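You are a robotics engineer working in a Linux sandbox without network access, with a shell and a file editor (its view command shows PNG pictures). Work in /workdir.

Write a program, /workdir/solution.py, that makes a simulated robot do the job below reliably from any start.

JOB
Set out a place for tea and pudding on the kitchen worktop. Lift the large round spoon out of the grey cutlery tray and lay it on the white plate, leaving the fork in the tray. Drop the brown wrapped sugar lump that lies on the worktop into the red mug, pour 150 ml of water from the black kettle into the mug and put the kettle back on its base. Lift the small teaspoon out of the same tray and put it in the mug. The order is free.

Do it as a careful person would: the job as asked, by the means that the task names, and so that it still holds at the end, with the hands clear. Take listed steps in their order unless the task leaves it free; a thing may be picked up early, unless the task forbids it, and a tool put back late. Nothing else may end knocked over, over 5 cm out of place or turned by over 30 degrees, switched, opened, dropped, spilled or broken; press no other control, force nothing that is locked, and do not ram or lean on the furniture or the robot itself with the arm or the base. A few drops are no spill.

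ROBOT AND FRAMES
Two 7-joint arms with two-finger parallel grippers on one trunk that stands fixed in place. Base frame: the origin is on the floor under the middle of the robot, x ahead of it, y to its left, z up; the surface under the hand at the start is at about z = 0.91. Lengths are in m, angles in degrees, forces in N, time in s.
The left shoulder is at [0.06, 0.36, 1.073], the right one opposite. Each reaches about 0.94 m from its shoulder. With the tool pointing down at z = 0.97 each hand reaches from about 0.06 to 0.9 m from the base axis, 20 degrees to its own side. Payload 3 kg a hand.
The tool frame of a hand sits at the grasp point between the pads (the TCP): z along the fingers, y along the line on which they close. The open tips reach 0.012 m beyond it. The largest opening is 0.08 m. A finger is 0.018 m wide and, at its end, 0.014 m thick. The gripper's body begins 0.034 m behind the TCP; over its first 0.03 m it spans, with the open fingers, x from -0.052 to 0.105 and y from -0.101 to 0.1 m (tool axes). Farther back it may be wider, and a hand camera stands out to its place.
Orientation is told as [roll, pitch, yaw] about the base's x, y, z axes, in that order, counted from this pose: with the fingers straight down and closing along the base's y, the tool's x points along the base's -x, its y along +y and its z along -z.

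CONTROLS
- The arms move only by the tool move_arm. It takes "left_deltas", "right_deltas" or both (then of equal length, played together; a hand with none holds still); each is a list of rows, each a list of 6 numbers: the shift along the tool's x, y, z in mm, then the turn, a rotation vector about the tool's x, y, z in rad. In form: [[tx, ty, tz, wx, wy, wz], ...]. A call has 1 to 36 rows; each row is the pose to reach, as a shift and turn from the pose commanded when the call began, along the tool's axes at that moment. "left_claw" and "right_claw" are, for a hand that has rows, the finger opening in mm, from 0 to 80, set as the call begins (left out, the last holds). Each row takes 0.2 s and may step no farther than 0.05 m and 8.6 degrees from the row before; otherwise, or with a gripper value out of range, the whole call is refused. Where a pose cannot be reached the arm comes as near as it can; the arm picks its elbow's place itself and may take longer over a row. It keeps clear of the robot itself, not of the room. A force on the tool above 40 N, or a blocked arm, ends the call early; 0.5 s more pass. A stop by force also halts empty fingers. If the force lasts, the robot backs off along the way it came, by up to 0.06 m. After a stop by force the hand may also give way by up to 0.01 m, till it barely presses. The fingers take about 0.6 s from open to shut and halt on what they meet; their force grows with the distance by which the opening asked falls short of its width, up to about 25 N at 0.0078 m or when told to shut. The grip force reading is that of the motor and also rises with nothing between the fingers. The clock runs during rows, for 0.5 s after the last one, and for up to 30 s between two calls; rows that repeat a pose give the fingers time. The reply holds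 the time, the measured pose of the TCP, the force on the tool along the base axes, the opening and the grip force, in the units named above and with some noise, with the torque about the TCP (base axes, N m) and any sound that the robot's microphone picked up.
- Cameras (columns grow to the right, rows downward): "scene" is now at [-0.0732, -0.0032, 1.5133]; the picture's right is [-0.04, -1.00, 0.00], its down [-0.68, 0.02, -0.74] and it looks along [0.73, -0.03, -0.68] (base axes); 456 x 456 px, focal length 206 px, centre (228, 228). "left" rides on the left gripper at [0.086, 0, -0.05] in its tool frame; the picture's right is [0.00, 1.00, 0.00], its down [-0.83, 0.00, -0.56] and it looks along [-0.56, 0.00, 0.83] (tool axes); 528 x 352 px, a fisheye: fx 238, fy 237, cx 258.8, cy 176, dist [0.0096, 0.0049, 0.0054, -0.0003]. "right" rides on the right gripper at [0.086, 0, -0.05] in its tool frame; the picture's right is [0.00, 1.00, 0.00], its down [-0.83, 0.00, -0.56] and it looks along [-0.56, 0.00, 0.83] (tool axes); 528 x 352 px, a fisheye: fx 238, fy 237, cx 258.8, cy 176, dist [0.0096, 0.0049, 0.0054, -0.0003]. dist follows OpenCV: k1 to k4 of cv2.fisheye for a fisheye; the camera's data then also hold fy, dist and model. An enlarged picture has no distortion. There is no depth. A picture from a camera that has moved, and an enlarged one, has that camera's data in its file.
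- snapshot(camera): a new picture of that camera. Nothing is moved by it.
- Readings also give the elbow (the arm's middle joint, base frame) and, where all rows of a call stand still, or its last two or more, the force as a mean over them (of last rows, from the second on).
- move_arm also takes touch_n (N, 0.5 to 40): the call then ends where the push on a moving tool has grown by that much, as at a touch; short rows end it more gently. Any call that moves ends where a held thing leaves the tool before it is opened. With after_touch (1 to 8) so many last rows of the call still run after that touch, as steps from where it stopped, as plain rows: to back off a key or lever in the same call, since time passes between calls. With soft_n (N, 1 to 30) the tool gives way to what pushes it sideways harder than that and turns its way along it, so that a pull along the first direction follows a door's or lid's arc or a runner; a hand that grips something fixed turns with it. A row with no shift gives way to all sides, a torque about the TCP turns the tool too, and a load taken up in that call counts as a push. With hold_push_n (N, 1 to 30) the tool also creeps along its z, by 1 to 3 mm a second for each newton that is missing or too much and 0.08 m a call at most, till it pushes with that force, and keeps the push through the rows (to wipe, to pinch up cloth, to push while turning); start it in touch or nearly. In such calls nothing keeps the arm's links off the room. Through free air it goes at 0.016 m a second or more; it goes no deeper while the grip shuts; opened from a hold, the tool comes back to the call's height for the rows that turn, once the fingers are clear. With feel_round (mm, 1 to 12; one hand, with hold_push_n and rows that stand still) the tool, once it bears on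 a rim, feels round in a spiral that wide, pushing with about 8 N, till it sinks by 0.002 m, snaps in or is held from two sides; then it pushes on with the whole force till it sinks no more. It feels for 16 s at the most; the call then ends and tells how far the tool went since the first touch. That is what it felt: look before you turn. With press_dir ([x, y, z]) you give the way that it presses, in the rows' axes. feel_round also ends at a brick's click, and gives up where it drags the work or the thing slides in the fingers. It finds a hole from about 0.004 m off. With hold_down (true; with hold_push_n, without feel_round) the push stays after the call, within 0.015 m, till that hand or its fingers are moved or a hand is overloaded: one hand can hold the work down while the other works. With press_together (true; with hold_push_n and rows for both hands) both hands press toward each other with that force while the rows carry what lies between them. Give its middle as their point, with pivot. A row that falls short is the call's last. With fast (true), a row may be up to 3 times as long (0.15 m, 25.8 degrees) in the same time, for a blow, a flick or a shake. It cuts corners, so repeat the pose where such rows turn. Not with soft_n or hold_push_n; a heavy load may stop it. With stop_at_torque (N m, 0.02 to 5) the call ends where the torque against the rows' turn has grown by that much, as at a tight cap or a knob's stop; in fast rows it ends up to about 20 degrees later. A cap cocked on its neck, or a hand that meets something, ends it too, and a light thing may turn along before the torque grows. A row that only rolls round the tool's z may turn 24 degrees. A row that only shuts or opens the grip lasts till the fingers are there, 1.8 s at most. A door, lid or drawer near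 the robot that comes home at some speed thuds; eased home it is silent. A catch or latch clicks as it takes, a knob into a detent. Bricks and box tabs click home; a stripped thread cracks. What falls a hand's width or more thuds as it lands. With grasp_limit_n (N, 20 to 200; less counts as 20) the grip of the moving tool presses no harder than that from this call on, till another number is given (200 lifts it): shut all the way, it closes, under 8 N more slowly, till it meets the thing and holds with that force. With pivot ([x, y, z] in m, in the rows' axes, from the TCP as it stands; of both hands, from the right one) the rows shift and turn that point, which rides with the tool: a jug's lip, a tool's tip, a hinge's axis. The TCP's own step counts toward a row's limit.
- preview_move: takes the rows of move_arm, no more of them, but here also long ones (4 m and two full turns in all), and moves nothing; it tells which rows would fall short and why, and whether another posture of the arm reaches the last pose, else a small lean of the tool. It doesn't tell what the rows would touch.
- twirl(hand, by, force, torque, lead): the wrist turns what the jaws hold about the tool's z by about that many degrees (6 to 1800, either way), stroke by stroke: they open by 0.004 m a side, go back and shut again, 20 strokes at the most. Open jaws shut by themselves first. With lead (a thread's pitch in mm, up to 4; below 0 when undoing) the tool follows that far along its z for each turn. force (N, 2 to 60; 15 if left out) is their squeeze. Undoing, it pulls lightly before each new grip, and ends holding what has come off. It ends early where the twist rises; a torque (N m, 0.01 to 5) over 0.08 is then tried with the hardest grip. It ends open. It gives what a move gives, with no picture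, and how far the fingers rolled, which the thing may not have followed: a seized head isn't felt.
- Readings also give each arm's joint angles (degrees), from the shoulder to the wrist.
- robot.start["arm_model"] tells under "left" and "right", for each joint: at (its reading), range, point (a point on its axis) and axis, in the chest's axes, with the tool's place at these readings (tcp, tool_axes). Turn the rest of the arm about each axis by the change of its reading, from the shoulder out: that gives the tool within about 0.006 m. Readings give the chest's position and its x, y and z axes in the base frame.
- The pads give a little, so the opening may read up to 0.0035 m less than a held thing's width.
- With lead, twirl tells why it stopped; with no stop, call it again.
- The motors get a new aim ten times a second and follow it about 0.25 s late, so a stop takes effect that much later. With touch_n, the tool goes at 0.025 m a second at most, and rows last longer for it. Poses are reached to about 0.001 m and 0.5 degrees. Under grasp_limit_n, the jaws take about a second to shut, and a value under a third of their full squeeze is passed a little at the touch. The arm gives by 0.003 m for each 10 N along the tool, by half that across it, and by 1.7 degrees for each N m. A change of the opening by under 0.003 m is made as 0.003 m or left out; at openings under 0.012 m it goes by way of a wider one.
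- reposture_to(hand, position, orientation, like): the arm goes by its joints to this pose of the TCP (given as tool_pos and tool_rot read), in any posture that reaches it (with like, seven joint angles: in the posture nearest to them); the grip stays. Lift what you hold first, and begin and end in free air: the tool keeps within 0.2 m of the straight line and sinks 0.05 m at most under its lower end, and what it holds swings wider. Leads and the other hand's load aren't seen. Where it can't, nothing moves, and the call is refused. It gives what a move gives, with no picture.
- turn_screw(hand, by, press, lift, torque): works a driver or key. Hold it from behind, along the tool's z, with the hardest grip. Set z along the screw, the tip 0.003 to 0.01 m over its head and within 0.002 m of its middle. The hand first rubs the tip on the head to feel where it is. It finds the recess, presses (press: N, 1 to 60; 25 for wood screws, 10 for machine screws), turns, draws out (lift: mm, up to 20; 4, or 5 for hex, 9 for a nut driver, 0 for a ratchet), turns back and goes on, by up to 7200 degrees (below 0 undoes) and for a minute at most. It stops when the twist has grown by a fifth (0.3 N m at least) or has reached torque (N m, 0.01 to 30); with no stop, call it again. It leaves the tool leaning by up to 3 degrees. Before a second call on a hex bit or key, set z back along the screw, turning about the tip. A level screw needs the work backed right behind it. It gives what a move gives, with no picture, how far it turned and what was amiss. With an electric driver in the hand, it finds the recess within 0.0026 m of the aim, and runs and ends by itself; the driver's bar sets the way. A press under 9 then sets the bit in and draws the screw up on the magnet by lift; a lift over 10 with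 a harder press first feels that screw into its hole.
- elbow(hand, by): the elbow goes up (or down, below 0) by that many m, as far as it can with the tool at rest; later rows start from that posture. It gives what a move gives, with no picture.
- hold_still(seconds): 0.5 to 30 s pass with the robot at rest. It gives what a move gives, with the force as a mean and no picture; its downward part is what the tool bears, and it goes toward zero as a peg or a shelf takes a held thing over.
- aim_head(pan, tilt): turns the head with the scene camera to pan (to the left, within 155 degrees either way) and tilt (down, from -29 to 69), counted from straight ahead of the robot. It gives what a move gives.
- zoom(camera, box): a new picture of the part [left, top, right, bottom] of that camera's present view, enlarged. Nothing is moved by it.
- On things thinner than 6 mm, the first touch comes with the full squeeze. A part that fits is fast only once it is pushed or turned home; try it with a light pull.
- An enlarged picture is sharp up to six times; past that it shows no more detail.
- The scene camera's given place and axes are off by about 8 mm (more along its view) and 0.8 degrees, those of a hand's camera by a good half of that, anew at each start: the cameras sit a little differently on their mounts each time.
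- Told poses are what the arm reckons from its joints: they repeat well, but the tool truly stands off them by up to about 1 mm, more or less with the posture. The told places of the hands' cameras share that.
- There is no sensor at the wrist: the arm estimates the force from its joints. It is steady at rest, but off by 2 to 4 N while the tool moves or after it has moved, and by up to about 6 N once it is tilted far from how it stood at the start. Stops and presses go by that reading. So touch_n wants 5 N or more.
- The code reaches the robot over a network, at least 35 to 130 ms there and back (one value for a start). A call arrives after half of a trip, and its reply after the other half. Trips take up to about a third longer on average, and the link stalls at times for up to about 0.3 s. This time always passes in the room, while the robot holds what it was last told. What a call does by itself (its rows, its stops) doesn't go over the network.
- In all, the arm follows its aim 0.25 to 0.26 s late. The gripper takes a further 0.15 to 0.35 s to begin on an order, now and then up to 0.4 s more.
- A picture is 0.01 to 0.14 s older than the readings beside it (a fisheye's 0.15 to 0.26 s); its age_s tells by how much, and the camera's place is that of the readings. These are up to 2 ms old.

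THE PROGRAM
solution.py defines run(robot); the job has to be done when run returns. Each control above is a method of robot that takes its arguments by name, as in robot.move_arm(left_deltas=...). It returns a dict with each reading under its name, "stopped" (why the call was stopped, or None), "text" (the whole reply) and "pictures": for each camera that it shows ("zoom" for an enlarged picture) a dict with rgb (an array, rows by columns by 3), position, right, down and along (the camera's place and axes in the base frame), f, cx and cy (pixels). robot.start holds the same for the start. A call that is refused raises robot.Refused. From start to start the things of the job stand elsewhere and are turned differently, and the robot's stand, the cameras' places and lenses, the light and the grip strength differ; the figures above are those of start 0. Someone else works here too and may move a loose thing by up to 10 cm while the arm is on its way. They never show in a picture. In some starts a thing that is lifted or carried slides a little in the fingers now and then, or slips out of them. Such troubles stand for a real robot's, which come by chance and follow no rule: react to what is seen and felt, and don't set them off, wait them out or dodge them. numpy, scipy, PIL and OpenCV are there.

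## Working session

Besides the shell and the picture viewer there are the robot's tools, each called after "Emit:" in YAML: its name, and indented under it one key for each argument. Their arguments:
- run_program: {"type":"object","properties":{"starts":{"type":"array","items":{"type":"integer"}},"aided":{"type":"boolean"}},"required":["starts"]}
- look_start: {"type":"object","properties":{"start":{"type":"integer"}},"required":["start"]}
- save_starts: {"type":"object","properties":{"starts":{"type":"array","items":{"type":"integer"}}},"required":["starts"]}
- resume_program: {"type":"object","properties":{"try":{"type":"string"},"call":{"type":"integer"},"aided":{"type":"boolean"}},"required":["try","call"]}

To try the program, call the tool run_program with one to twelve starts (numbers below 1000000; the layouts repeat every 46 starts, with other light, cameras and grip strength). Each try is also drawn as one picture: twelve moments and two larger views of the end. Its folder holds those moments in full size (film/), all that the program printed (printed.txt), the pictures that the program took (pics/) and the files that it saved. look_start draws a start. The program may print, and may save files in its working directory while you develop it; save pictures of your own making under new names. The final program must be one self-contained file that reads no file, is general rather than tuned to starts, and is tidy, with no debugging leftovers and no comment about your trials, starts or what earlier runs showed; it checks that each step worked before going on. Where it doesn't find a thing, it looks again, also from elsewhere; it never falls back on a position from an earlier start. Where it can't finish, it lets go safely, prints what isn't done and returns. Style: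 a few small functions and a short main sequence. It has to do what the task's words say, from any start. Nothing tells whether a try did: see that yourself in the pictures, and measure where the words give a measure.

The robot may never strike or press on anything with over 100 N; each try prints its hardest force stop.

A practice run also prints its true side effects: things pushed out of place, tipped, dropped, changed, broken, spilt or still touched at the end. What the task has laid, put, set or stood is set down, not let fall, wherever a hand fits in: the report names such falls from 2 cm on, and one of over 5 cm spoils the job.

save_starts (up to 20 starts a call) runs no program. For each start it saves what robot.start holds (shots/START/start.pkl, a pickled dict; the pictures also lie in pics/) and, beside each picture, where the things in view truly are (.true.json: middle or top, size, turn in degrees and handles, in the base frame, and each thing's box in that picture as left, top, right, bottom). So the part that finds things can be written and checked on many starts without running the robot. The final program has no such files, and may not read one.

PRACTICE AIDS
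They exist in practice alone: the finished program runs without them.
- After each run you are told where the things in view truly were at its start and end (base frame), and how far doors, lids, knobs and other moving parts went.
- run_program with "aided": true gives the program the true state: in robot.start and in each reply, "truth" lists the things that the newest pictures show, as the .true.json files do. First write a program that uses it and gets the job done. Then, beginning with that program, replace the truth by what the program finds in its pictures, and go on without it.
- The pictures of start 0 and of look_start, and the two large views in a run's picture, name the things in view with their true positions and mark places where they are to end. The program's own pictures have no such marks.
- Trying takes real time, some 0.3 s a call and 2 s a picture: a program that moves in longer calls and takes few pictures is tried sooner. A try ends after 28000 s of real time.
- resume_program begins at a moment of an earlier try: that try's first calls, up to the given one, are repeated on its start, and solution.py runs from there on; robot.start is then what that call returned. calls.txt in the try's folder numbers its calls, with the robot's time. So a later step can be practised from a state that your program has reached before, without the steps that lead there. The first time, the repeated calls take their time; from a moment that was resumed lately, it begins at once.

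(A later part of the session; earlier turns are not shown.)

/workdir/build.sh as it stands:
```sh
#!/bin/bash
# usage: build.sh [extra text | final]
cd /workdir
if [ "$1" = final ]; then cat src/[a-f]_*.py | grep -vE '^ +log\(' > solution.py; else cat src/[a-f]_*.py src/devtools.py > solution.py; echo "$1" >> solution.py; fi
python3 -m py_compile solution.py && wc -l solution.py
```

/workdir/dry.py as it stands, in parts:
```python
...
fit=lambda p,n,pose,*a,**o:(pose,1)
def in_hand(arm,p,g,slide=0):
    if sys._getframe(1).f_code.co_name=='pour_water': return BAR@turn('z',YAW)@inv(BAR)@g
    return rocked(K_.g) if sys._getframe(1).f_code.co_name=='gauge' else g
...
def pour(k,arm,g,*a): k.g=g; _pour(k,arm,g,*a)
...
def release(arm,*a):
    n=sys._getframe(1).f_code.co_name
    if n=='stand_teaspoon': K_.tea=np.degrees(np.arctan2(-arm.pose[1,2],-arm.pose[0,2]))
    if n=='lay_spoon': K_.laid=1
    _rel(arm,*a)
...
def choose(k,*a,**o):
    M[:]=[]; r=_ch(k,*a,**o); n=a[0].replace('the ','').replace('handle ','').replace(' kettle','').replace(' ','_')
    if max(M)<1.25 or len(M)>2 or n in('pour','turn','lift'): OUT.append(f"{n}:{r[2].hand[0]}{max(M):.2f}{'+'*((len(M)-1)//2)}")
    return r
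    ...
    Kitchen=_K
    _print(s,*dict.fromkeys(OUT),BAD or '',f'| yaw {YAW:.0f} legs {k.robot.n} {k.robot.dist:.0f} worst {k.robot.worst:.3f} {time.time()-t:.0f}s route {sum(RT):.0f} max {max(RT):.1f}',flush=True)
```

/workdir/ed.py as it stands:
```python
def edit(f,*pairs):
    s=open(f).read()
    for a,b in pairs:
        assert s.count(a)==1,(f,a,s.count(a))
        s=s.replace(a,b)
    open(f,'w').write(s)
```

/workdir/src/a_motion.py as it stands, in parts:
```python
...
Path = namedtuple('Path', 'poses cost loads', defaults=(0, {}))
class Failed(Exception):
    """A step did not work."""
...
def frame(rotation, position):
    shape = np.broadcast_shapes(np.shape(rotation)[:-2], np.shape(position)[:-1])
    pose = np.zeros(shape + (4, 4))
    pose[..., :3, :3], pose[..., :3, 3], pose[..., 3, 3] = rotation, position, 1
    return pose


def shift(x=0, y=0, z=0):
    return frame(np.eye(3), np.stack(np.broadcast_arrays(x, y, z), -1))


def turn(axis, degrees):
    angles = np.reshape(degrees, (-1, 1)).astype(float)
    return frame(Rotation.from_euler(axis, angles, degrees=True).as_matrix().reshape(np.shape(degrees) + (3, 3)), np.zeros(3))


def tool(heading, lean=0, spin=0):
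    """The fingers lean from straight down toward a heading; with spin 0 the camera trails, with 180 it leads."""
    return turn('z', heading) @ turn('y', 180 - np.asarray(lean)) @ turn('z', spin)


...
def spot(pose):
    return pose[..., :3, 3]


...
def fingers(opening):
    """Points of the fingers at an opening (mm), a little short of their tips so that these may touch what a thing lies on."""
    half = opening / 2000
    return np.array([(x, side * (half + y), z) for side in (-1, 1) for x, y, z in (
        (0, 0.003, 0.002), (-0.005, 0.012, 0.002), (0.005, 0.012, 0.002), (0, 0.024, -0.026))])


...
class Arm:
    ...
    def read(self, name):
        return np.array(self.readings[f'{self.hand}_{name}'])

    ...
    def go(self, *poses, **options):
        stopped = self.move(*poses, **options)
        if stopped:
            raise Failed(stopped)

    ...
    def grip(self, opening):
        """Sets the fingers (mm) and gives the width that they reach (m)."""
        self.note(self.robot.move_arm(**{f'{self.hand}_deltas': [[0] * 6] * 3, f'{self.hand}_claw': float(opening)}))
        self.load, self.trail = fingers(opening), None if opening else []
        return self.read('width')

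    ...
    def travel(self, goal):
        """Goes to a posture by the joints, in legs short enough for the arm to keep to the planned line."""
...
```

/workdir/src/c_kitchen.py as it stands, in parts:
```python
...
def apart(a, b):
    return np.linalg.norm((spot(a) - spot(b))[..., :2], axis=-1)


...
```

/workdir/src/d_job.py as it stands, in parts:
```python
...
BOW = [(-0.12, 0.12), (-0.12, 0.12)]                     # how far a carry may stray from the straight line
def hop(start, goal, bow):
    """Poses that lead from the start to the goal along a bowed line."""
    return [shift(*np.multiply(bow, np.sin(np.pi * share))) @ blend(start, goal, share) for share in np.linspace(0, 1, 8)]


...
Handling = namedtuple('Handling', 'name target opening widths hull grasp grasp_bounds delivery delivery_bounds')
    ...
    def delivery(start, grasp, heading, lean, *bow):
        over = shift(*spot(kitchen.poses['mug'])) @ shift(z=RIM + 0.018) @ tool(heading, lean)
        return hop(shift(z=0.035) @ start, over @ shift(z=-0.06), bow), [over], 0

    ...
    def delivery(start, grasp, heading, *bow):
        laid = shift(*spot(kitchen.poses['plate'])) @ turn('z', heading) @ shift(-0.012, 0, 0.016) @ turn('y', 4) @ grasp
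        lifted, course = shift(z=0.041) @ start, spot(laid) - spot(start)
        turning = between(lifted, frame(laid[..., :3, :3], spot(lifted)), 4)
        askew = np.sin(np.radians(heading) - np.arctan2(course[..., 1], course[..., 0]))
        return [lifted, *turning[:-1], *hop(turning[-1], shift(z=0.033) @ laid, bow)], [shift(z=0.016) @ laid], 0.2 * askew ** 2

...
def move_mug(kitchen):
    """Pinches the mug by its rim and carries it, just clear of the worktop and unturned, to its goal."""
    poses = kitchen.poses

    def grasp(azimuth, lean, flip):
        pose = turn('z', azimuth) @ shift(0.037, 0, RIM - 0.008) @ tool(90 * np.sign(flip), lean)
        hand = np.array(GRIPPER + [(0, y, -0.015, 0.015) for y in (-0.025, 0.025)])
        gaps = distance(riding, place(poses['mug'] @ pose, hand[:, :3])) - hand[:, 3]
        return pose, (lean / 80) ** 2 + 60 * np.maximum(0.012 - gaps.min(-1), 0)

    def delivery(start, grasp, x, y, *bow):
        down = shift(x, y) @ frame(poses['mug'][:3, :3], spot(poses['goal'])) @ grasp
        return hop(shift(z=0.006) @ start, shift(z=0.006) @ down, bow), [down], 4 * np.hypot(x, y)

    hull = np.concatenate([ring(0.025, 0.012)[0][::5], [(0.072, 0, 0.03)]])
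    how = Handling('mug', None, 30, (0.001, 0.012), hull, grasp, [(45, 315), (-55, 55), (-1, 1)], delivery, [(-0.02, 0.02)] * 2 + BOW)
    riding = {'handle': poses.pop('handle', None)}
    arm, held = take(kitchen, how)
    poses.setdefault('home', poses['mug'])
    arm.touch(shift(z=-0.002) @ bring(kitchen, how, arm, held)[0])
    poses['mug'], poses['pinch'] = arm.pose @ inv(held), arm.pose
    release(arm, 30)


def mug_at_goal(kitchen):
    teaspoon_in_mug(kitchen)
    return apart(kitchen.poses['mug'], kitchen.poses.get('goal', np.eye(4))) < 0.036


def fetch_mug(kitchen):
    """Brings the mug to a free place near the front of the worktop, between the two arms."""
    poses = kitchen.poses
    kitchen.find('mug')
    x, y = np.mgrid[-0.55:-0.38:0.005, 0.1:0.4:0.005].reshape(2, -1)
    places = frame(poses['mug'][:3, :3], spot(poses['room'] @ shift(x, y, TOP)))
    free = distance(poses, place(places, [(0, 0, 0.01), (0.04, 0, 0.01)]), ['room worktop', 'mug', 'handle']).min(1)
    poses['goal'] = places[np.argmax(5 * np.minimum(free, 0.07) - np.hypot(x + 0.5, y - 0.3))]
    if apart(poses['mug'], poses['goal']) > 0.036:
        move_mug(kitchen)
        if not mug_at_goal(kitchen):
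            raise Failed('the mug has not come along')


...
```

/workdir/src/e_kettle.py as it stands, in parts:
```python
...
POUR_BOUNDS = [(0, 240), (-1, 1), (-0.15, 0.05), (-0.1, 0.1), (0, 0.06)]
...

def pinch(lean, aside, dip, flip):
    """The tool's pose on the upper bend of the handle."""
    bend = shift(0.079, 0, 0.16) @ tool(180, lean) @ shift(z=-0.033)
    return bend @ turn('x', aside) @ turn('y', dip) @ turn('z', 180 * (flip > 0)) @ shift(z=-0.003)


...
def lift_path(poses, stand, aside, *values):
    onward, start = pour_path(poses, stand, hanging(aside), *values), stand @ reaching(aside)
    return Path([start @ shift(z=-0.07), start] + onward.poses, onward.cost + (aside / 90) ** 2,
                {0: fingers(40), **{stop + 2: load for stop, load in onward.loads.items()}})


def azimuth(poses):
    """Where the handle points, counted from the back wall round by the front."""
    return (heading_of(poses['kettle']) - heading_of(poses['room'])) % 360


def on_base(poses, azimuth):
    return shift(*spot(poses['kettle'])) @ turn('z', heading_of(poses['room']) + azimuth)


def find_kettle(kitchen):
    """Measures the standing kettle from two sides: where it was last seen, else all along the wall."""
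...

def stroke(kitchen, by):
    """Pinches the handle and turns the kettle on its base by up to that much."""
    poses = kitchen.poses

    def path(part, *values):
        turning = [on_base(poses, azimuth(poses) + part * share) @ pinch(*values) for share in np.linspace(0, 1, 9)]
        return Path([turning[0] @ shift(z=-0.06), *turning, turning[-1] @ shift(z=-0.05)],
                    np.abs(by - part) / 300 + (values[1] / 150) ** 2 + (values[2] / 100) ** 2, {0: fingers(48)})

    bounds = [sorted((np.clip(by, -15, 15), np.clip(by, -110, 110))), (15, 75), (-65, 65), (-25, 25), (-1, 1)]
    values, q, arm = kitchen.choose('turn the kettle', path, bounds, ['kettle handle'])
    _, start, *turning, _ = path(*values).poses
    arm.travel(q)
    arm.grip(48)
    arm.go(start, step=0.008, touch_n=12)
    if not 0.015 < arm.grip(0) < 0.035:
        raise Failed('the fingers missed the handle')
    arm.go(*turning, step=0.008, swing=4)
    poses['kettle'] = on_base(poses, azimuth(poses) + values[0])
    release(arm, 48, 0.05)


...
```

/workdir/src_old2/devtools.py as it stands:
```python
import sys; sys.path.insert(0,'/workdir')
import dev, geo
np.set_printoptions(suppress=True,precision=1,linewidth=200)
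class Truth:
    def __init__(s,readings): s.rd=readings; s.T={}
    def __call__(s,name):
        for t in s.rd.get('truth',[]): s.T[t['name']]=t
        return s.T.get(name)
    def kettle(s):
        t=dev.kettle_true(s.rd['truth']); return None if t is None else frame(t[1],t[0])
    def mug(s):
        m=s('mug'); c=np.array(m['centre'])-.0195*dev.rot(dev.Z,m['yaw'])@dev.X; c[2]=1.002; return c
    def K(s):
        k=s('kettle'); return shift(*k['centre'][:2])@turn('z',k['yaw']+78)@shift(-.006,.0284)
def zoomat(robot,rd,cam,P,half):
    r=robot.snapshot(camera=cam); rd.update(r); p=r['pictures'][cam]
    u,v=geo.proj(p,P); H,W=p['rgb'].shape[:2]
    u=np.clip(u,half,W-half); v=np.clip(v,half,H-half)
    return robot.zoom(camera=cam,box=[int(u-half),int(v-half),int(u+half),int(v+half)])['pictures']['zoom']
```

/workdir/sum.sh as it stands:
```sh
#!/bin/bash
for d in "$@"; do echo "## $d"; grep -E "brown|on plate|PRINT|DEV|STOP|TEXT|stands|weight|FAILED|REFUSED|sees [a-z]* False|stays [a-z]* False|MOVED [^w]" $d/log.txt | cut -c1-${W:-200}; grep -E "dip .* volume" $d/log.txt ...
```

```bash
cd /workdir && export OMP_NUM_THREADS=1 OPENBLAS_NUM_THREADS=1; cp -r src src_old5; PYTHONPATH=. python3 - <<'EOF'
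from ed import edit
s=open('src/e_kettle.py').read()
a=s.index('def stroke(kitchen, by):'); b=s.index('def in_hand(')
new='''def plan_stroke(kitchen, by, hold, bounds):
    """Gives the arm, its posture and the tool's poses that turn the kettle on its base by up to that much, and how far they do."""
    poses = kitchen.poses

    def path(part, *values):
        grasp, cost = hold(*values)
        turning = [on_base(poses, azimuth(poses) + part * share) @ grasp for share in np.linspace(0, 1, 9)]
        return Path([turning[0] @ shift(z=-0.06), *turning, turning[-1] @ shift(z=-0.05)], cost + np.abs(by - part) / 300, {0: fingers(48)})

    values, q, arm = kitchen.choose('turn the kettle', path, [sorted((np.clip(by, -15, 15), by)), *bounds, (-1, 1)], ['kettle handle'])
    return arm, q, path(*values).poses[1:-1], values[0]


def stroke(kitchen, by):
    """Turns the kettle by its handle. Where that is out of reach, the lid's knob has to do; it slips unless it goes slowly."""
    try:
        pace, (arm, q, way, part) = 4, plan_stroke(kitchen, np.clip(by, -110, 110), on_handle, [(15, 75), (-65, 65), (-25, 25)])
    except Failed:
        pace, (arm, q, way, part) = 0.4, plan_stroke(kitchen, np.clip(by, -40, 40), on_knob, [(-180, 180), (30, 80)])
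    arm.travel(q)
    arm.grip(48)
    arm.go(way[0], step=0.008, touch_n=12)
    if not 0.015 < arm.grip(0) < 0.035:
        raise Failed('the fingers missed the kettle')
    arm.go(*way[1:], step=0.008, swing=pace)
    kitchen.poses['kettle'] = on_base(kitchen.poses, azimuth(kitchen.poses) + part)
    release(arm, 48, 0.05)


def turn_kettle(kitchen):
    """Turns the handle to where an arm can lift the kettle and pour."""
    poses = kitchen.poses
    find_kettle(kitchen)
    (wanted, *_), *_ = kitchen.choose('pour', lambda turned, *values: lift_path(poses, on_base(poses, turned), *values),
                                      [(90, 300), (-30, 30)] + POUR_BOUNDS, ['kettle'], 3)
    for _ in range(8):
        if abs(wanted - azimuth(poses)) < 7:
            return
        stroke(kitchen, wanted - azimuth(poses))
        find_kettle(kitchen)
    raise Failed('the kettle does not turn')


'''
s=s[:a]+new+s[b:]
open('src/e_kettle.py','w').write(s)
edit('src/e_kettle.py',
('''def pinch(lean, aside, dip, flip):
    """The tool's pose on the upper bend of the handle."""
    bend = shift(0.079, 0, 0.16) @ tool(180, lean) @ shift(z=-0.033)
    return bend @ turn('x', aside) @ turn('y', dip) @ turn('z', 180 * (flip > 0)) @ shift(z=-0.003)
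''','''def on_handle(lean, aside, dip, flip):
    """The tool's pose on the upper bend of the handle, and its cost."""
    bend = shift(0.079, 0, 0.16) @ tool(180, lean) @ shift(z=-0.033) @ turn('x', aside) @ turn('y', dip)
    return bend @ turn('z', 180 * (flip > 0)) @ shift(z=-0.003), (aside / 150) ** 2 + (dip / 100) ** 2


def on_knob(heading, lean, flip):
    return shift(-0.01, 0, 0.231) @ tool(heading, lean, 180 * (flip > 0)) @ shift(z=-0.003), ((lean - 55) / 70) ** 2
'''))
edit('src/d_job.py',
('''    def delivery(start, grasp, x, y, *bow):
        down = shift(x, y) @ frame(poses['mug'][:3, :3], spot(poses['goal'])) @ grasp
        return hop(shift(z=0.006) @ start, shift(z=0.006) @ down, bow), [down], 4 * np.hypot(x, y)
''','''    def delivery(start, grasp, heading, short, *bow):
        down = frame(poses['mug'][:3, :3], spot(shift(*spot(poses['goal'])) @ turn('z', heading) @ shift(short))) @ grasp
        return hop(shift(z=0.006) @ start, shift(z=0.006) @ down, bow), [down], 2 * short + (short / 0.06) ** 2
'''),
('''    how = Handling('mug', None, 30, (0.001, 0.012), hull, grasp, [(45, 315), (-55, 55), (-1, 1)], delivery, [(-0.02, 0.02)] * 2 + BOW)
''','''    how = Handling('mug', None, 30, (0.001, 0.012), hull,
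                   grasp, [(45, 315), (-55, 55), (-1, 1)], delivery, [(-180, 180), (0, 0.034), *BOW])
'''),
('''np.eye(4))) < 0.036
''','''np.eye(4))) < 0.04
'''),
("if apart(poses['mug'], poses['goal']) > 0.036:","if apart(poses['mug'], poses['goal']) > 0.04:"))
EOF
sed -i "s/^    _print(s,\*dict/    _print('goal',spot(inv(P['room'])@P.get('goal',np.eye(4))).round(3),'off',apart(P['mug'],P.get('home',P['mug'])).round(3),s,*dict/" dry.py
timeout 560 python3 dry.py "[45]" & timeout 560 python3 dry.py "[45]" "STEPS[:1]+STEPS[2:4]"; wait
```

```text
goal [-0.515  0.038  0.91 ] off 0.025 45 mug:r1.03++ pour:l1.47 turn:l1.30 turn:l1.48 lift:l1.38 teaspoon:l1.20++ mug:l0.36++ {'serve': (0.006, 0.132), 'release': (0.004, 0.048)} | yaw 4 legs 69 3111 worst 0.012 112s route 1 max 0.1
goal [-0.515  0.038  0.91 ] off 0.027 45 mug:r1.03++ pour:l1.47 turn:l1.30 turn:l1.48 lift:l1.38 sugar:l1.12++ teaspoon:l1.22+ mug:l0.32++ carry_mug_on:l1.21 {'serve': (0.006, 0.132), 'release': (0.003, 0.046)} | yaw 4 legs 91 3929 worst 0.014 127s route 1 max 0.2
```

```bash
cd /workdir && ./build.sh ''
```

```text
1455 solution.py
```

Emit:
run_program:
  starts: [45,137,35,37,38,39,259,263]
  aided: true

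```text
start 45: the program ran to its end; ended at 747 s after 351 calls; force stops 1, the hardest at 40 N; side effects: none; picture: runs/053_start45/film.png
truly, at the start (base frame, m): spoon middle [0.548, 0.442, 0.917], turned 45.0 degrees; side plate middle [0.69, 0.239, 0.921], turned 128.0 degrees; wrapped sugar lump middle [0.923, 0.122, 0.916], turned -83.0 degrees; mug middle [0.909, -0.014, 0.956], turned 111.0 degrees; kettle middle [0.94, 0.426, 1.03], turned -33.0 degrees; teaspoon middle [0.484, 0.505, 0.917], turned 45.0 degrees; spoon tray middle [0.509, 0.481, 0.925], turned 135.0 degrees; fork middle [0.449, 0.541, 0.917], turned 45.0 degrees; dishwasher rinse key middle [0.335, 0.44, 0.835], slid to -0.0 (shut 0.0, open 0.003)
truly, at the end (base frame, m): spoon middle [0.679, 0.244, 0.934], turned -57.0 degrees; side plate middle [0.69, 0.239, 0.921], turned 128.0 degrees; mug middle [0.901, -0.009, 0.956], turned 107.0 degrees; kettle middle [0.912, 0.417, 1.03], turned -96.0 degrees; kettle base top [0.916, 0.442, 0.927], turned 44.0 degrees; teaspoon middle [0.915, -0.028, 0.971], turned 174.0 degrees; fork middle [0.449, 0.541, 0.917], turned 45.0 degrees; tap lever middle [0.423, 0.883, 1.064], turned to -0.0 degrees (shut 0.0, open 28.0); spoon tray middle [0.509, 0.481, 0.925], turned 135.0 degrees
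truly, parts that move: dishwasher rinse key slides from 0 (shut) to 3 (open) mm: -0 at the start, -0 to -0 on the way, -0 at the end; dishwasher quick key slides from 0 (shut) to 3 (open) mm: -0 at the start, -0 to -0 on the way, -0 at the end; dishwasher start key slides from 0 (shut) to 3 (open) mm: -0 at the start, -0 to -0 on the way, -0 at the end; tap lever turns from 0 (shut) to 28 (open) degrees: -0 at the start, -0 to -0 on the way, -0 at the end; kettle lid turns from 0 (shut) to 82 (open) degrees: -0 at the start, -0 to 0.1 on the way, -0 at the end; cutlery drawer slides from 0 (shut) to 420 (open) mm: 0 at the start, 0 to 0 on the way, 0 at the end; kettle switch turns from 0 (shut) to 14 (open) degrees: 0 at the start, 0 to 0 on the way, 0 at the end; portion drawer slides from 0 (shut) to 420 (open) mm: 0 at the start, 0 to 0 on the way, 0 at the end

start 137: the program ran to its end; ended at 1130 s after 503 calls; force stops 0; side effects: none; picture: runs/053_start137/film.png
truly, at the start (base frame, m): spoon middle [0.548, 0.442, 0.917], turned 45.0 degrees; side plate middle [0.69, 0.239, 0.921], turned 128.0 degrees; wrapped sugar lump middle [0.923, 0.122, 0.916], turned -83.0 degrees; mug middle [0.909, -0.014, 0.956], turned 111.0 degrees; kettle middle [0.94, 0.426, 1.03], turned -33.0 degrees; teaspoon middle [0.484, 0.505, 0.917], turned 45.0 degrees; spoon tray middle [0.509, 0.481, 0.925], turned 135.0 degrees; fork middle [0.449, 0.541, 0.917], turned 45.0 degrees; kettle lid middle [0.919, 0.44, 1.136], turned to -0.0 degrees (shut 0.0, open 82.0)
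truly, at the end (base frame, m): spoon middle [0.686, 0.243, 0.934], turned -56.0 degrees; side plate middle [0.69, 0.239, 0.921], turned 128.0 degrees; mug middle [0.9, -0.01, 0.956], turned 103.0 degrees; kettle middle [0.906, 0.416, 1.03], turned -105.0 degrees; kettle base top [0.916, 0.442, 0.927], turned 44.0 degrees; teaspoon middle [0.911, -0.033, 0.971], turned 151.0 degrees; fork middle [0.45, 0.54, 0.917], turned 45.0 degrees; tap lever middle [0.423, 0.883, 1.064], turned to -0.0 degrees (shut 0.0, open 28.0); spoon tray middle [0.51, 0.48, 0.925], turned 135.0 degrees
truly, parts that move: kettle lid turns from 0 (shut) to 82 (open) degrees: -0 at the start, -0 to 0.5 on the way, -0 at the end; dishwasher rinse key slides from 0 (shut) to 3 (open) mm: -0 at the start, -0 to -0 on the way, -0 at the end; dishwasher quick key slides from 0 (shut) to 3 (open) mm: -0 at the start, -0 to -0 on the way, -0 at the end; dishwasher start key slides from 0 (shut) to 3 (open) mm: -0 at the start, -0 to -0 on the way, -0 at the end; tap lever turns from 0 (shut) to 28 (open) degrees: -0 at the start, -0 to -0 on the way, -0 at the end; cutlery drawer slides from 0 (shut) to 420 (open) mm: 0 at the start, 0 to 0 on the way, 0 at the end; kettle switch turns from 0 (shut) to 14 (open) degrees: 0 at the start, 0 to 0 on the way, 0 at the end; portion drawer slides from 0 (shut) to 420 (open) mm: 0 at the start, 0 to 0 on the way, 0 at the end
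stopped in row 4 (left hand): the held thing left the tool; the commanded pose is now the measured one
no arm can handle the teaspoon
stopped in row 4 (left hand): the held thing left the tool; the commanded pose is now the measured one
stopped in row 4 (left hand): the held thing left the tool; the commanded pose is now the measured one

start 35: the program ran to its end; ended at 675 s after 371 calls; force stops 0; side effects: none; picture: runs/053_start35/film.png
truly, at the start (base frame, m): spoon middle [0.6, 0.225, 0.917], turned 0.0 degrees; side plate middle [0.63, 0.039, 0.921], turned -15.0 degrees; wrapped sugar lump middle [0.701, -0.302, 0.916], turned 160.0 degrees; mug middle [0.601, -0.345, 0.956], turned -75.0 degrees; kettle middle [0.866, -0.064, 1.03], turned -78.0 degrees; teaspoon middle [0.6, 0.315, 0.917], turned 0.0 degrees; kettle lid middle [0.861, -0.039, 1.136], turned to -0.0 degrees (shut 0.0, open 82.0); kettle switch middle [0.78, -0.107, 0.948], turned to 0.0 degrees (shut 0.0, open 14.0); spoon tray middle [0.6, 0.28, 0.925], turned 90.0 degrees
truly, at the end (base frame, m): spoon middle [0.629, 0.054, 0.934], turned -54.0 degrees; side plate middle [0.63, 0.039, 0.921], turned -15.0 degrees; mug middle [0.604, -0.342, 0.956], turned -80.0 degrees; kettle middle [0.834, -0.014, 1.03], turned 146.0 degrees; teaspoon middle [0.606, -0.333, 0.971], turned 99.0 degrees
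truly, parts that move: kettle lid turns from 0 (shut) to 82 (open) degrees: -0 at the start, -0 to -0 on the way, -0 at the end; kettle switch turns from 0 (shut) to 14 (open) degrees: 0 at the start, 0 to 0 on the way, 0 at the end; drinks cupboard door turns from 0 (shut) to 105 (open) degrees: 0 at the start, 0 to 0 on the way, 0 at the end; cutlery drawer slides from 0 (shut) to 420 (open) mm: 0 at the start, 0 to 0 on the way, 0 at the end; dishwasher start key slides from 0 (shut) to 3 (open) mm: -0 at the start, -0 to -0 on the way, -0 at the end; dishwasher rinse key slides from 0 (shut) to 3 (open) mm: -0 at the start, -0 to -0 on the way, -0 at the end; dishwasher quick key slides from 0 (shut) to 3 (open) mm: -0 at the start, -0 to -0 on the way, -0 at the end; dishwasher eco key slides from 0 (shut) to 3 (open) mm: -0 at the start, -0 to -0 on the way, -0 at the end

start 37: the program ran to its end; ended at 788 s after 430 calls; force stops 0; side effects: none; picture: runs/053_start37/film.png
truly, at the start (base frame, m): spoon middle [0.6, 0.275, 0.917], turned 0.0 degrees; side plate middle [0.607, 0.091, 0.921], turned 88.0 degrees; wrapped sugar lump middle [0.49, -0.071, 0.916], turned -98.0 degrees; mug middle [0.618, -0.101, 0.956], turned -114.0 degrees; kettle middle [0.866, -0.014, 1.03], turned -78.0 degrees; teaspoon middle [0.6, 0.365, 0.917], turned 0.0 degrees; spoon tray middle [0.6, 0.33, 0.925], turned 90.0 degrees; fork middle [0.6, 0.415, 0.917], turned 0.0 degrees; kettle lid middle [0.861, 0.011, 1.136], turned to -0.0 degrees (shut 0.0, open 82.0)
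truly, at the end (base frame, m): spoon middle [0.602, 0.084, 0.934], turned 78.0 degrees; side plate middle [0.607, 0.091, 0.921], turned 88.0 degrees; mug middle [0.618, -0.1, 0.956], turned -109.0 degrees; kettle middle [0.827, 0.02, 1.03], turned 171.0 degrees; teaspoon middle [0.623, -0.094, 0.972], turned 90.0 degrees
truly, parts that move: kettle lid turns from 0 (shut) to 82 (open) degrees: -0 at the start, -0 to -0 on the way, -0 at the end; kettle switch turns from 0 (shut) to 14 (open) degrees: 0 at the start, 0 to 0 on the way, 0 at the end; cutlery drawer slides from 0 (shut) to 420 (open) mm: 0 at the start, 0 to 0 on the way, 0 at the end; portion drawer slides from 0 (shut) to 420 (open) mm: 0 at the start, 0 to 0 on the way, 0 at the end; plate cupboard door turns from 0 (shut) to 95 (open) degrees: 0 at the start, 0 to 0 on the way, 0 at the end; tap lever turns from 0 (shut) to 28 (open) degrees: -0 at the start, -0 to -0 on the way, -0 at the end; dishwasher door turns from 0 (shut) to 89 (open) degrees: 0 at the start, 0 to 0 on the way, 0 at the end
the sugar has been moved
the sugar has been moved

start 38: the program ran to its end; ended at 748 s after 405 calls; force stops 0; side effects: none; picture: runs/053_start38/film.png
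truly, at the start (base frame, m): spoon middle [0.55, 0.175, 0.917], turned 0.0 degrees; side plate middle [0.536, -0.021, 0.921], turned -97.0 degrees; wrapped sugar lump middle [0.585, -0.379, 0.916], turned -93.0 degrees; mug middle [0.607, -0.222, 0.956], turned 57.0 degrees; kettle middle [0.816, -0.114, 1.03], turned -78.0 degrees; teaspoon middle [0.55, 0.265, 0.917], turned 0.0 degrees; spoon tray middle [0.55, 0.23, 0.925], turned 90.0 degrees; kettle lid middle [0.811, -0.089, 1.136], turned to -0.0 degrees (shut 0.0, open 82.0); fork middle [0.55, 0.315, 0.917], turned 0.0 degrees; kettle switch middle [0.73, -0.157, 0.948], turned to 0.0 degrees (shut 0.0, open 14.0)
truly, at the end (base frame, m): spoon middle [0.539, -0.013, 0.934], turned -96.0 degrees; side plate middle [0.536, -0.021, 0.921], turned -97.0 degrees; mug middle [0.603, -0.219, 0.956], turned 60.0 degrees; kettle middle [0.783, -0.075, 1.03], turned 159.0 degrees; kettle base top [0.81, -0.085, 0.927], turned 0.0 degrees; teaspoon middle [0.585, -0.24, 0.971], turned 22.0 degrees
truly, parts that move: kettle lid turns from 0 (shut) to 82 (open) degrees: -0 at the start, -0 to -0 on the way, -0 at the end; kettle switch turns from 0 (shut) to 14 (open) degrees: 0 at the start, 0 to 0 on the way, 0 at the end; cutlery drawer slides from 0 (shut) to 420 (open) mm: 0 at the start, 0 to 0 on the way, 0 at the end; portion drawer slides from 0 (shut) to 420 (open) mm: 0 at the start, 0 to 0 on the way, 0 at the end; dishwasher rinse key slides from 0 (shut) to 3 (open) mm: -0 at the start, -0 to -0 on the way, -0 at the end; dishwasher start key slides from 0 (shut) to 3 (open) mm: -0 at the start, -0 to -0 on the way, -0 at the end; dishwasher quick key slides from 0 (shut) to 3 (open) mm: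 -0 at the start, -0 to -0 on the way, -0 at the end; dishwasher eco key slides from 0 (shut) to 3 (open) mm: -0 at the start, -0 to -0 on the way, -0 at the end
stopped in row 8 (right hand): the force on the tool changed by as much as was asked; the commanded pose now lies on the row's line, as far along as the tool got
the mug has been moved

start 39: the program ran to its end; ended at 684 s after 365 calls; force stops 0; side effects: none; picture: runs/053_start39/film.png
truly, at the start (base frame, m): spoon middle [0.6, 0.225, 0.917], turned 0.0 degrees; side plate middle [0.557, 0.022, 0.921], turned 135.0 degrees; wrapped sugar lump middle [0.46, -0.263, 0.916], turned 3.0 degrees; mug middle [0.666, -0.187, 0.956], turned -153.0 degrees; kettle middle [0.866, -0.064, 1.03], turned -78.0 degrees; teaspoon middle [0.6, 0.315, 0.917], turned 0.0 degrees; spoon tray middle [0.6, 0.28, 0.925], turned 90.0 degrees
truly, at the end (base frame, m): spoon middle [0.549, 0.011, 0.934], turned 73.0 degrees; side plate middle [0.557, 0.022, 0.921], turned 135.0 degrees; mug middle [0.666, -0.188, 0.956], turned -148.0 degrees; kettle middle [0.835, -0.024, 1.03], turned 153.0 degrees; kettle base top [0.86, -0.035, 0.927], turned 0.0 degrees; teaspoon middle [0.68, -0.187, 0.971], turned 62.0 degrees
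truly, parts that move: drinks cupboard door turns from 0 (shut) to 105 (open) degrees: 0 at the start, 0 to 0 on the way, 0 at the end; plate cupboard door turns from 0 (shut) to 95 (open) degrees: 0 at the start, 0 to 0 on the way, 0 at the end; kettle lid turns from 0 (shut) to 82 (open) degrees: -0 at the start, -0 to -0 on the way, -0 at the end; kettle switch turns from 0 (shut) to 14 (open) degrees: 0 at the start, 0 to 0 on the way, 0 at the end; cutlery drawer slides from 0 (shut) to 420 (open) mm: 0 at the start, 0 to 0 on the way, 0 at the end; portion drawer slides from 0 (shut) to 420 (open) mm: 0 at the start, 0 to 0 on the way, 0 at the end; dishwasher start key slides from 0 (shut) to 3 (open) mm: -0 at the start, -0 to -0 on the way, -0 at the end; dishwasher eco key slides from 0 (shut) to 3 (open) mm: -0 at the start, -0 to -0 on the way, -0 at the end

start 259: the program ran to its end; ended at 750 s after 400 calls; force stops 0; side effects: none; picture: runs/053_start259/film.png
truly, at the start (base frame, m): spoon middle [0.55, 0.175, 0.917], turned 0.0 degrees; side plate middle [0.481, -0.023, 0.921], turned -14.0 degrees; wrapped sugar lump middle [0.525, -0.4, 0.916], turned 63.0 degrees; mug middle [0.478, -0.234, 0.956], turned -27.0 degrees; kettle middle [0.816, -0.114, 1.03], turned -78.0 degrees; teaspoon middle [0.55, 0.265, 0.917], turned 0.0 degrees; spoon tray middle [0.55, 0.23, 0.925], turned 90.0 degrees; fork middle [0.55, 0.315, 0.917], turned 0.0 degrees; kettle lid middle [0.811, -0.089, 1.136], turned to -0.0 degrees (shut 0.0, open 82.0); kettle switch middle [0.73, -0.157, 0.948], turned to 0.0 degrees (shut 0.0, open 14.0)
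truly, at the end (base frame, m): spoon middle [0.475, -0.03, 0.934], turned 63.0 degrees; side plate middle [0.481, -0.023, 0.921], turned -14.0 degrees; mug middle [0.478, -0.228, 0.956], turned -24.0 degrees; kettle middle [0.777, -0.078, 1.03], turned 166.0 degrees; teaspoon middle [0.448, -0.229, 0.974], turned 22.0 degrees
truly, parts that move: kettle lid turns from 0 (shut) to 82 (open) degrees: -0 at the start, -0 to -0 on the way, -0 at the end; kettle switch turns from 0 (shut) to 14 (open) degrees: 0 at the start, 0 to 0 on the way, 0 at the end; drinks cupboard door turns from 0 (shut) to 105 (open) degrees: 0 at the start, 0 to 0 on the way, 0 at the end; plate cupboard door turns from 0 (shut) to 95 (open) degrees: 0 at the start, 0 to 0 on the way, 0 at the end; cutlery drawer slides from 0 (shut) to 420 (open) mm: 0 at the start, 0 to 0 on the way, 0 at the end; portion drawer slides from 0 (shut) to 420 (open) mm: 0 at the start, 0 to 0 on the way, 0 at the end; dishwasher start key slides from 0 (shut) to 3 (open) mm: -0 at the start, -0 to -0 on the way, -0 at the end; dishwasher rinse key slides from 0 (shut) to 3 (open) mm: -0 at the start, -0 to -0 on the way, -0 at the end

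start 263: the program ran to its end; ended at 607 s after 333 calls; force stops 0; side effects: none; picture: runs/053_start263/film.png
truly, at the start (base frame, m): spoon middle [0.55, 0.175, 0.917], turned 0.0 degrees; side plate middle [0.574, -0.031, 0.921], turned 174.0 degrees; wrapped sugar lump middle [0.428, -0.262, 0.916], turned 179.0 degrees; mug middle [0.657, -0.323, 0.956], turned -100.0 degrees; kettle middle [0.816, -0.114, 1.03], turned -78.0 degrees; teaspoon middle [0.55, 0.265, 0.917], turned 0.0 degrees; spoon tray middle [0.55, 0.23, 0.925], turned 90.0 degrees; fork middle [0.55, 0.315, 0.917], turned 0.0 degrees; kettle lid middle [0.811, -0.089, 1.136], turned to -0.0 degrees (shut 0.0, open 82.0)
truly, at the end (base frame, m): spoon middle [0.568, -0.02, 0.934], turned -49.0 degrees; side plate middle [0.574, -0.031, 0.921], turned 174.0 degrees; mug middle [0.654, -0.324, 0.956], turned -105.0 degrees; kettle middle [0.781, -0.076, 1.03], turned 155.0 degrees; teaspoon middle [0.648, -0.313, 0.972], turned 31.0 degrees
truly, parts that move: kettle lid turns from 0 (shut) to 82 (open) degrees: -0 at the start, -0 to -0 on the way, -0 at the end; kettle switch turns from 0 (shut) to 14 (open) degrees: 0 at the start, 0 to 0 on the way, 0 at the end; cutlery drawer slides from 0 (shut) to 420 (open) mm: 0 at the start, 0 to 0 on the way, 0 at the end; portion drawer slides from 0 (shut) to 420 (open) mm: 0 at the start, 0 to 0 on the way, 0 at the end; dishwasher quick key slides from 0 (shut) to 3 (open) mm: -0 at the start, -0 to -0 on the way, -0 at the end; dishwasher eco key slides from 0 (shut) to 3 (open) mm: -0 at the start, -0 to -0 on the way, -0 at the end; dishwasher power key slides from 0 (shut) to 3 (open) mm: -0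 at the start, -0 to -0 on the way, -0 at the end; tap lever turns from 0 (shut) to 28 (open) degrees: -0 at the start, -0 to -0 on the way, -0 at the end
```

```bash
cd /workdir; W=260 ./sum.sh runs/053* | grep -v "MOVED teaspoon"
```

```text
## runs/053_start137
[101 299 418] DEVIATES move_arm left from [ 15.8  72.2 -49.5  27.   -2.   43.2 -46.6] want [ 20.8  48.5 -31.9  71.9  -4.7   4.1 -73.2] got [  6.4  80.  -44.3   6.4  -1.5  47.4 -51.7] gap 0.054
[101 299 418] TEXT left hand out of reach, approached as far as the arm can: row 3 (row 3: joint 4 at its end (1 is at the shoulder); short by 0.006 m and 3.0 degrees)
[103 303 420] DEVIATES move_arm left from [  6.4  80.  -44.3   6.5  -1.5  47.4 -51.6] want [-39.1  99.  -45.    6.   -2.4 114.  -53.3] got [  6.3  80.1 -44.2   6.2  -1.5  47.1 -52.8] gap 0.054
[103 303 420] TEXT left hand out of reach, approached as far as the arm can: row 1 (row 1: joint 4 at its end (1 is at the shoulder); short by 0.01 m and 0.0 degrees)
[104 304 421] DEVIATES reposture_to left from [  6.3  80.1 -44.2   6.2  -1.5  47.1 -52.8] want [ 27.1  69.3 -51.   19.3 -13.   44.4 -53.5] got [ 30.1  61.6 -40.6  32.3 -29.1  40.  -48. ] gap 0.052
[149 410 524] weight 2.4 -8.7
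[249 586 1192] stands [-5.3  2.8 -0.3] [ 1.5 -1.2 -0.4]
[290 668 1277] brown 0.328
[314 721 1338] STOP move_arm stopped in row 4 (left hand): the held thing left the tool; the commanded pose is now the measured one
[314 721 1338] DEVIATES move_arm left from [   6.7   -8.7  -24.   151.9   -6.8   35.6 -145.6] want [ 18.5  13.  -10.6 112.3   5.1  48.8 -75.3] got [   6.   -14.9  -22.7  149.7   -9.    43.8 -143.3] gap 0.068
[314 723 1338] PRINT stopped in row 4 (left hand): the held thing left the tool; the commanded pose is now the measured one
[329 746 1374] PRINT no arm can handle the teaspoon
[360 827 1450] STOP move_arm stopped in row 4 (left hand): the held thing left the tool; the commanded pose is now the measured one
[360 827 1450] DEVIATES move_arm left from [  28.4  -10.6  -46.6  151.2  -12.8   36.7 -140.9] want [ 36.8  -0.  -23.7 121.    1.7  51.7 -64.5] got [  25.9  -17.7  -43.   148.6  -16.7   46.  -136.8] gap 0.067
[360 829 1450] PRINT stopped in row 4 (left hand): the held thing left the tool; the commanded pose is now the measured one
[390 894 1511] STOP move_arm stopped in row 4 (left hand): the held thing left the tool; the commanded pose is now the measured one
[390 894 1511] DEVIATES move_arm left from [  48.   -19.1  -68.3  150.9  -28.2   39.9 -129. ] want [ 43.2  59.5 -53.1  40.7  39.   78.4  17.7] got [  42.5  -25.8  -59.9  148.2  -29.8   49.1 -125.4] gap 0.067
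[390 895 1511] PRINT stopped in row 4 (left hand): the held thing left the tool; the commanded pose is now the measured one
[501 1125 1731] on plate 0.83 0.008
74.5/3.5:0 78.0/3.5:0 81.5/3.5:0 85.0/3.5:0 88.5/3.5:6 91.3/6.2:51 91.6/5.2:81 92.8/5.7:117 92.5/4.4:135 92.1/3.6:145 91.8/3.0:152 
## runs/053_start259
[129 267 321] weight -1.7 -12.7
[237 452 1039] stands [-3.5  1.3  0.5] [-0.4 -1.2 -0.3]
[285 543 1137] brown 0.289
[398 745 1343] on plate 0.79 0.008
74.5/3.5:0 78.0/3.5:0 81.5/3.5:0 85.0/3.5:0 88.5/3.5:0 92.0/3.5:0 95.5/3.5:30 96.7/3.9:62 97.9/4.2:98 98.6/4.1:130 97.8/2.4:145 97.1/1.3:154 
## runs/053_start263
[105 204 268] weight -0.5 -13.3
[197 362 926] stands [-1.7  0.3  1.9] [-0.4 -0.6 -0.1]
[233 422 996] brown 0.297
[331 602 1209] on plate 0.767 0.014
74.5/3.5:0 78.0/3.5:0 81.5/3.5:0 85.0/3.5:0 88.5/3.5:21 90.3/4.8:64 90.7/4.1:94 92.0/4.5:130 90.9/2.5:145 90.2/1.4:156 
## runs/053_start35
[129 249 302] weight 1.1 -11.3
[213 389 916] stands [-0.7 -2.4 -0.1] [ 0.4 -0.6  0.2]
[261 472 1013] brown 0.272
[369 670 1240] on plate 0.808 0.017
74.5/3.5:0 78.0/3.5:0 81.5/3.5:0 85.0/3.5:2 88.5/3.5:43 89.0/2.9:77 90.0/3.0:107 90.6/2.8:133 89.9/1.4:147 
## runs/053_start37
[124 239 312] weight -0.9 -14.1
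[208 381 936] stands [-0.5 -0.4  0.8] [ 0.3 -0.2 -0.3]
[242 456 1032] stays sugar False 0.55 0.71
[242 456 1032] PRINT the sugar has been moved
[248 465 1040] brown 0.026
[265 512 1101] REFUSED reposture_to it found no way there; nothing moved {'hand': 'right', 'position': [0.3011109728574338, -0.29574688459047205, 1.571115838476973], 'orientation': [-70.58311656463522, 18.06889812157677, 30.089760149079435], 'like': [20.554737
[277 525 1114] stays sugar False 0.13 0.58
[277 525 1114] PRINT the sugar has been moved
[283 535 1122] brown 0.029
[325 609 1198] brown 0.17
[428 783 1379] on plate 0.84 0.01
74.5/3.5:0 78.0/3.5:0 81.5/3.5:0 85.0/3.5:2 88.5/3.5:30 89.9/4.1:66 90.7/4.1:98 91.8/4.2:133 90.4/2.0:149 
## runs/053_start38
[74 146 201] PRINT stopped in row 8 (right hand): the force on the tool changed by as much as was asked; the commanded pose now lies on the row's line, as far along as the tool got
[86 162 221] MOVED mug [0.487, -0.204, 0.956] [0.454, -0.274, 0.956] 61.0 61.0 tool at 0.108
[87 164 223] MOVED mug [0.454, -0.274, 0.956] [0.449, -0.284, 0.956] 61.0 61.0 tool at 0.457
[100 193 267] PRINT the mug has been moved
[169 326 409] weight 1.7 -9.5
[261 489 1075] stands [-2.  -2.4  0.7] [ 0.4 -0.8 -0. ]
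[306 569 1159] brown 0.245
[403 742 1350] on plate 0.755 0.01
74.5/3.5:0 78.0/3.5:0 81.5/3.5:0 85.0/3.5:0 88.5/3.5:21 90.3/4.8:58 91.1/4.6:94 92.0/4.5:126 91.3/3.0:139 91.1/2.5:150 
## runs/053_start39
[115 232 288] weight 0.8 -9.1
[207 389 937] stands [ 0.1 -0.5  0.2] [ 0.1 -0.  -0. ]
[251 466 1025] brown 0.219
[363 679 1256] on plate 0.716 0.016
74.5/3.5:0 78.0/3.5:0 81.5/3.5:0 85.0/3.5:0 88.5/3.5:9 91.1/5.8:45 91.9/5.8:77 93.1/6.0:107 93.7/5.8:133 92.9/4.4:147 
## runs/053_start45
[33 71 126] DEVIATES move_arm left from [ 22.6  75.5   8.4  26.3  21.9  34.9 -40.5] want [  3.2  34.6  27.4  97.9  49.9   8.2 -75.8] got [-12.1  40.7  43.1 101.2  14.7   3.5 -50.8] gap 0.019
[105 263 382] weight 0.5 -10.9
[197 424 1033] stands [-1.5  0.   1.1] [ 0.8 -0.2  0.4]
[241 515 1140] brown 0.368
[310 672 1323] DEVIATES move_arm right from [ 16.7  73.6  32.5  24.8 -62.8  64.1  60.9] want [ 56.5  99.   37.5   6.  -62.5  94.   24.1] got [  8.8  51.1  35.3  56.4 -62.7  63.8  72.1] gap 0.063
[349 742 1382] on plate 0.828 0.015
74.5/3.5:0 78.0/3.5:0 81.5/3.5:0 85.0/3.5:0 88.5/3.5:17 90.6/5.1:51 91.6/5.2:85 92.6/5.4:120 92.0/3.9:139 91.5/2.8:149 
```

```bash
cd /workdir; ls; ls src; wc -l src/*; cat build.sh
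```

```text
__pycache__
build.sh
chk.py
dev.py
dry.py
ds.py
e1.py
e2.py
e3.py
e4.py
e5.py
e6.py
ed.py
flow.py
flow2.py
flow3.py
flow4.py
flow5.py
g1.py
g2.py
g3.py
g4.py
g5.py
g6.py
g7.py
g8.py
g9.py
geo.py
h1.py
h10.py
h11.py
h12.py
h13.py
h2.py
h3.py
h4.py
h5.py
h6.py
h7.py
h8.py
h9.py
i1.py
i2.py
i3.py
i4.py
i5.py
i6.py
i7.py
i8.py
j1.py
j2.py
j3.py
j4.py
j5.py
j6.py
kin.py
layouts.py
mine
mont.py
pics
plantest.py
reach.py
rect.py
room.py
runs
shots
solution.py
src
src_old
src_old2
src_old3
src_old4
src_old5
start0
study.py
study2.py
study3.py
study4.py
study5.py
study6.py
study7.py
sum.sh
t1.py
t10.py
t2.py
t3.py
t4.py
t5.py
t6.py
t7.py
t8.py
t9.py
tst.py
v1.py
v10.py
v11.py
v12.py
v13.py
v14.py
v2.py
v3.py
v4.py
v5.py
v6.py
v7.py
v8.py
v9.py
vt.py
w1.py
w2.py
w3.py
w4.py
a_motion.py
b_vision.py
c_kitchen.py
d_job.py
devtools.py
e_kettle.py
exp1.py
exp2.py
f_main.py
kdev.py
x1.py
x2.py
x3.py
x4.py
x5.py
x6.py
x7.py
x8.py
x9.py
  372 src/a_motion.py
  209 src/b_vision.py
  145 src/c_kitchen.py
  256 src/d_job.py
  135 src/devtools.py
  295 src/e_kettle.py
   41 src/exp1.py
   24 src/exp2.py
   42 src/f_main.py
   31 src/kdev.py
   19 src/x1.py
    9 src/x2.py
   16 src/x3.py
   22 src/x4.py
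   27 src/x5.py
   18 src/x6.py
   38 src/x7.py
   14 src/x8.py
   16 src/x9.py
 1729 total
#!/bin/bash
# usage: build.sh [extra text | final]
cd /workdir
if [ "$1" = final ]; then cat src/[a-f]_*.py | grep -vE '^ +log\(' > solution.py; else cat src/[a-f]_*.py src/devtools.py > solution.py; echo "$1" >> solution.py; fi
python3 -m py_compile solution.py && wc -l solution.py
```

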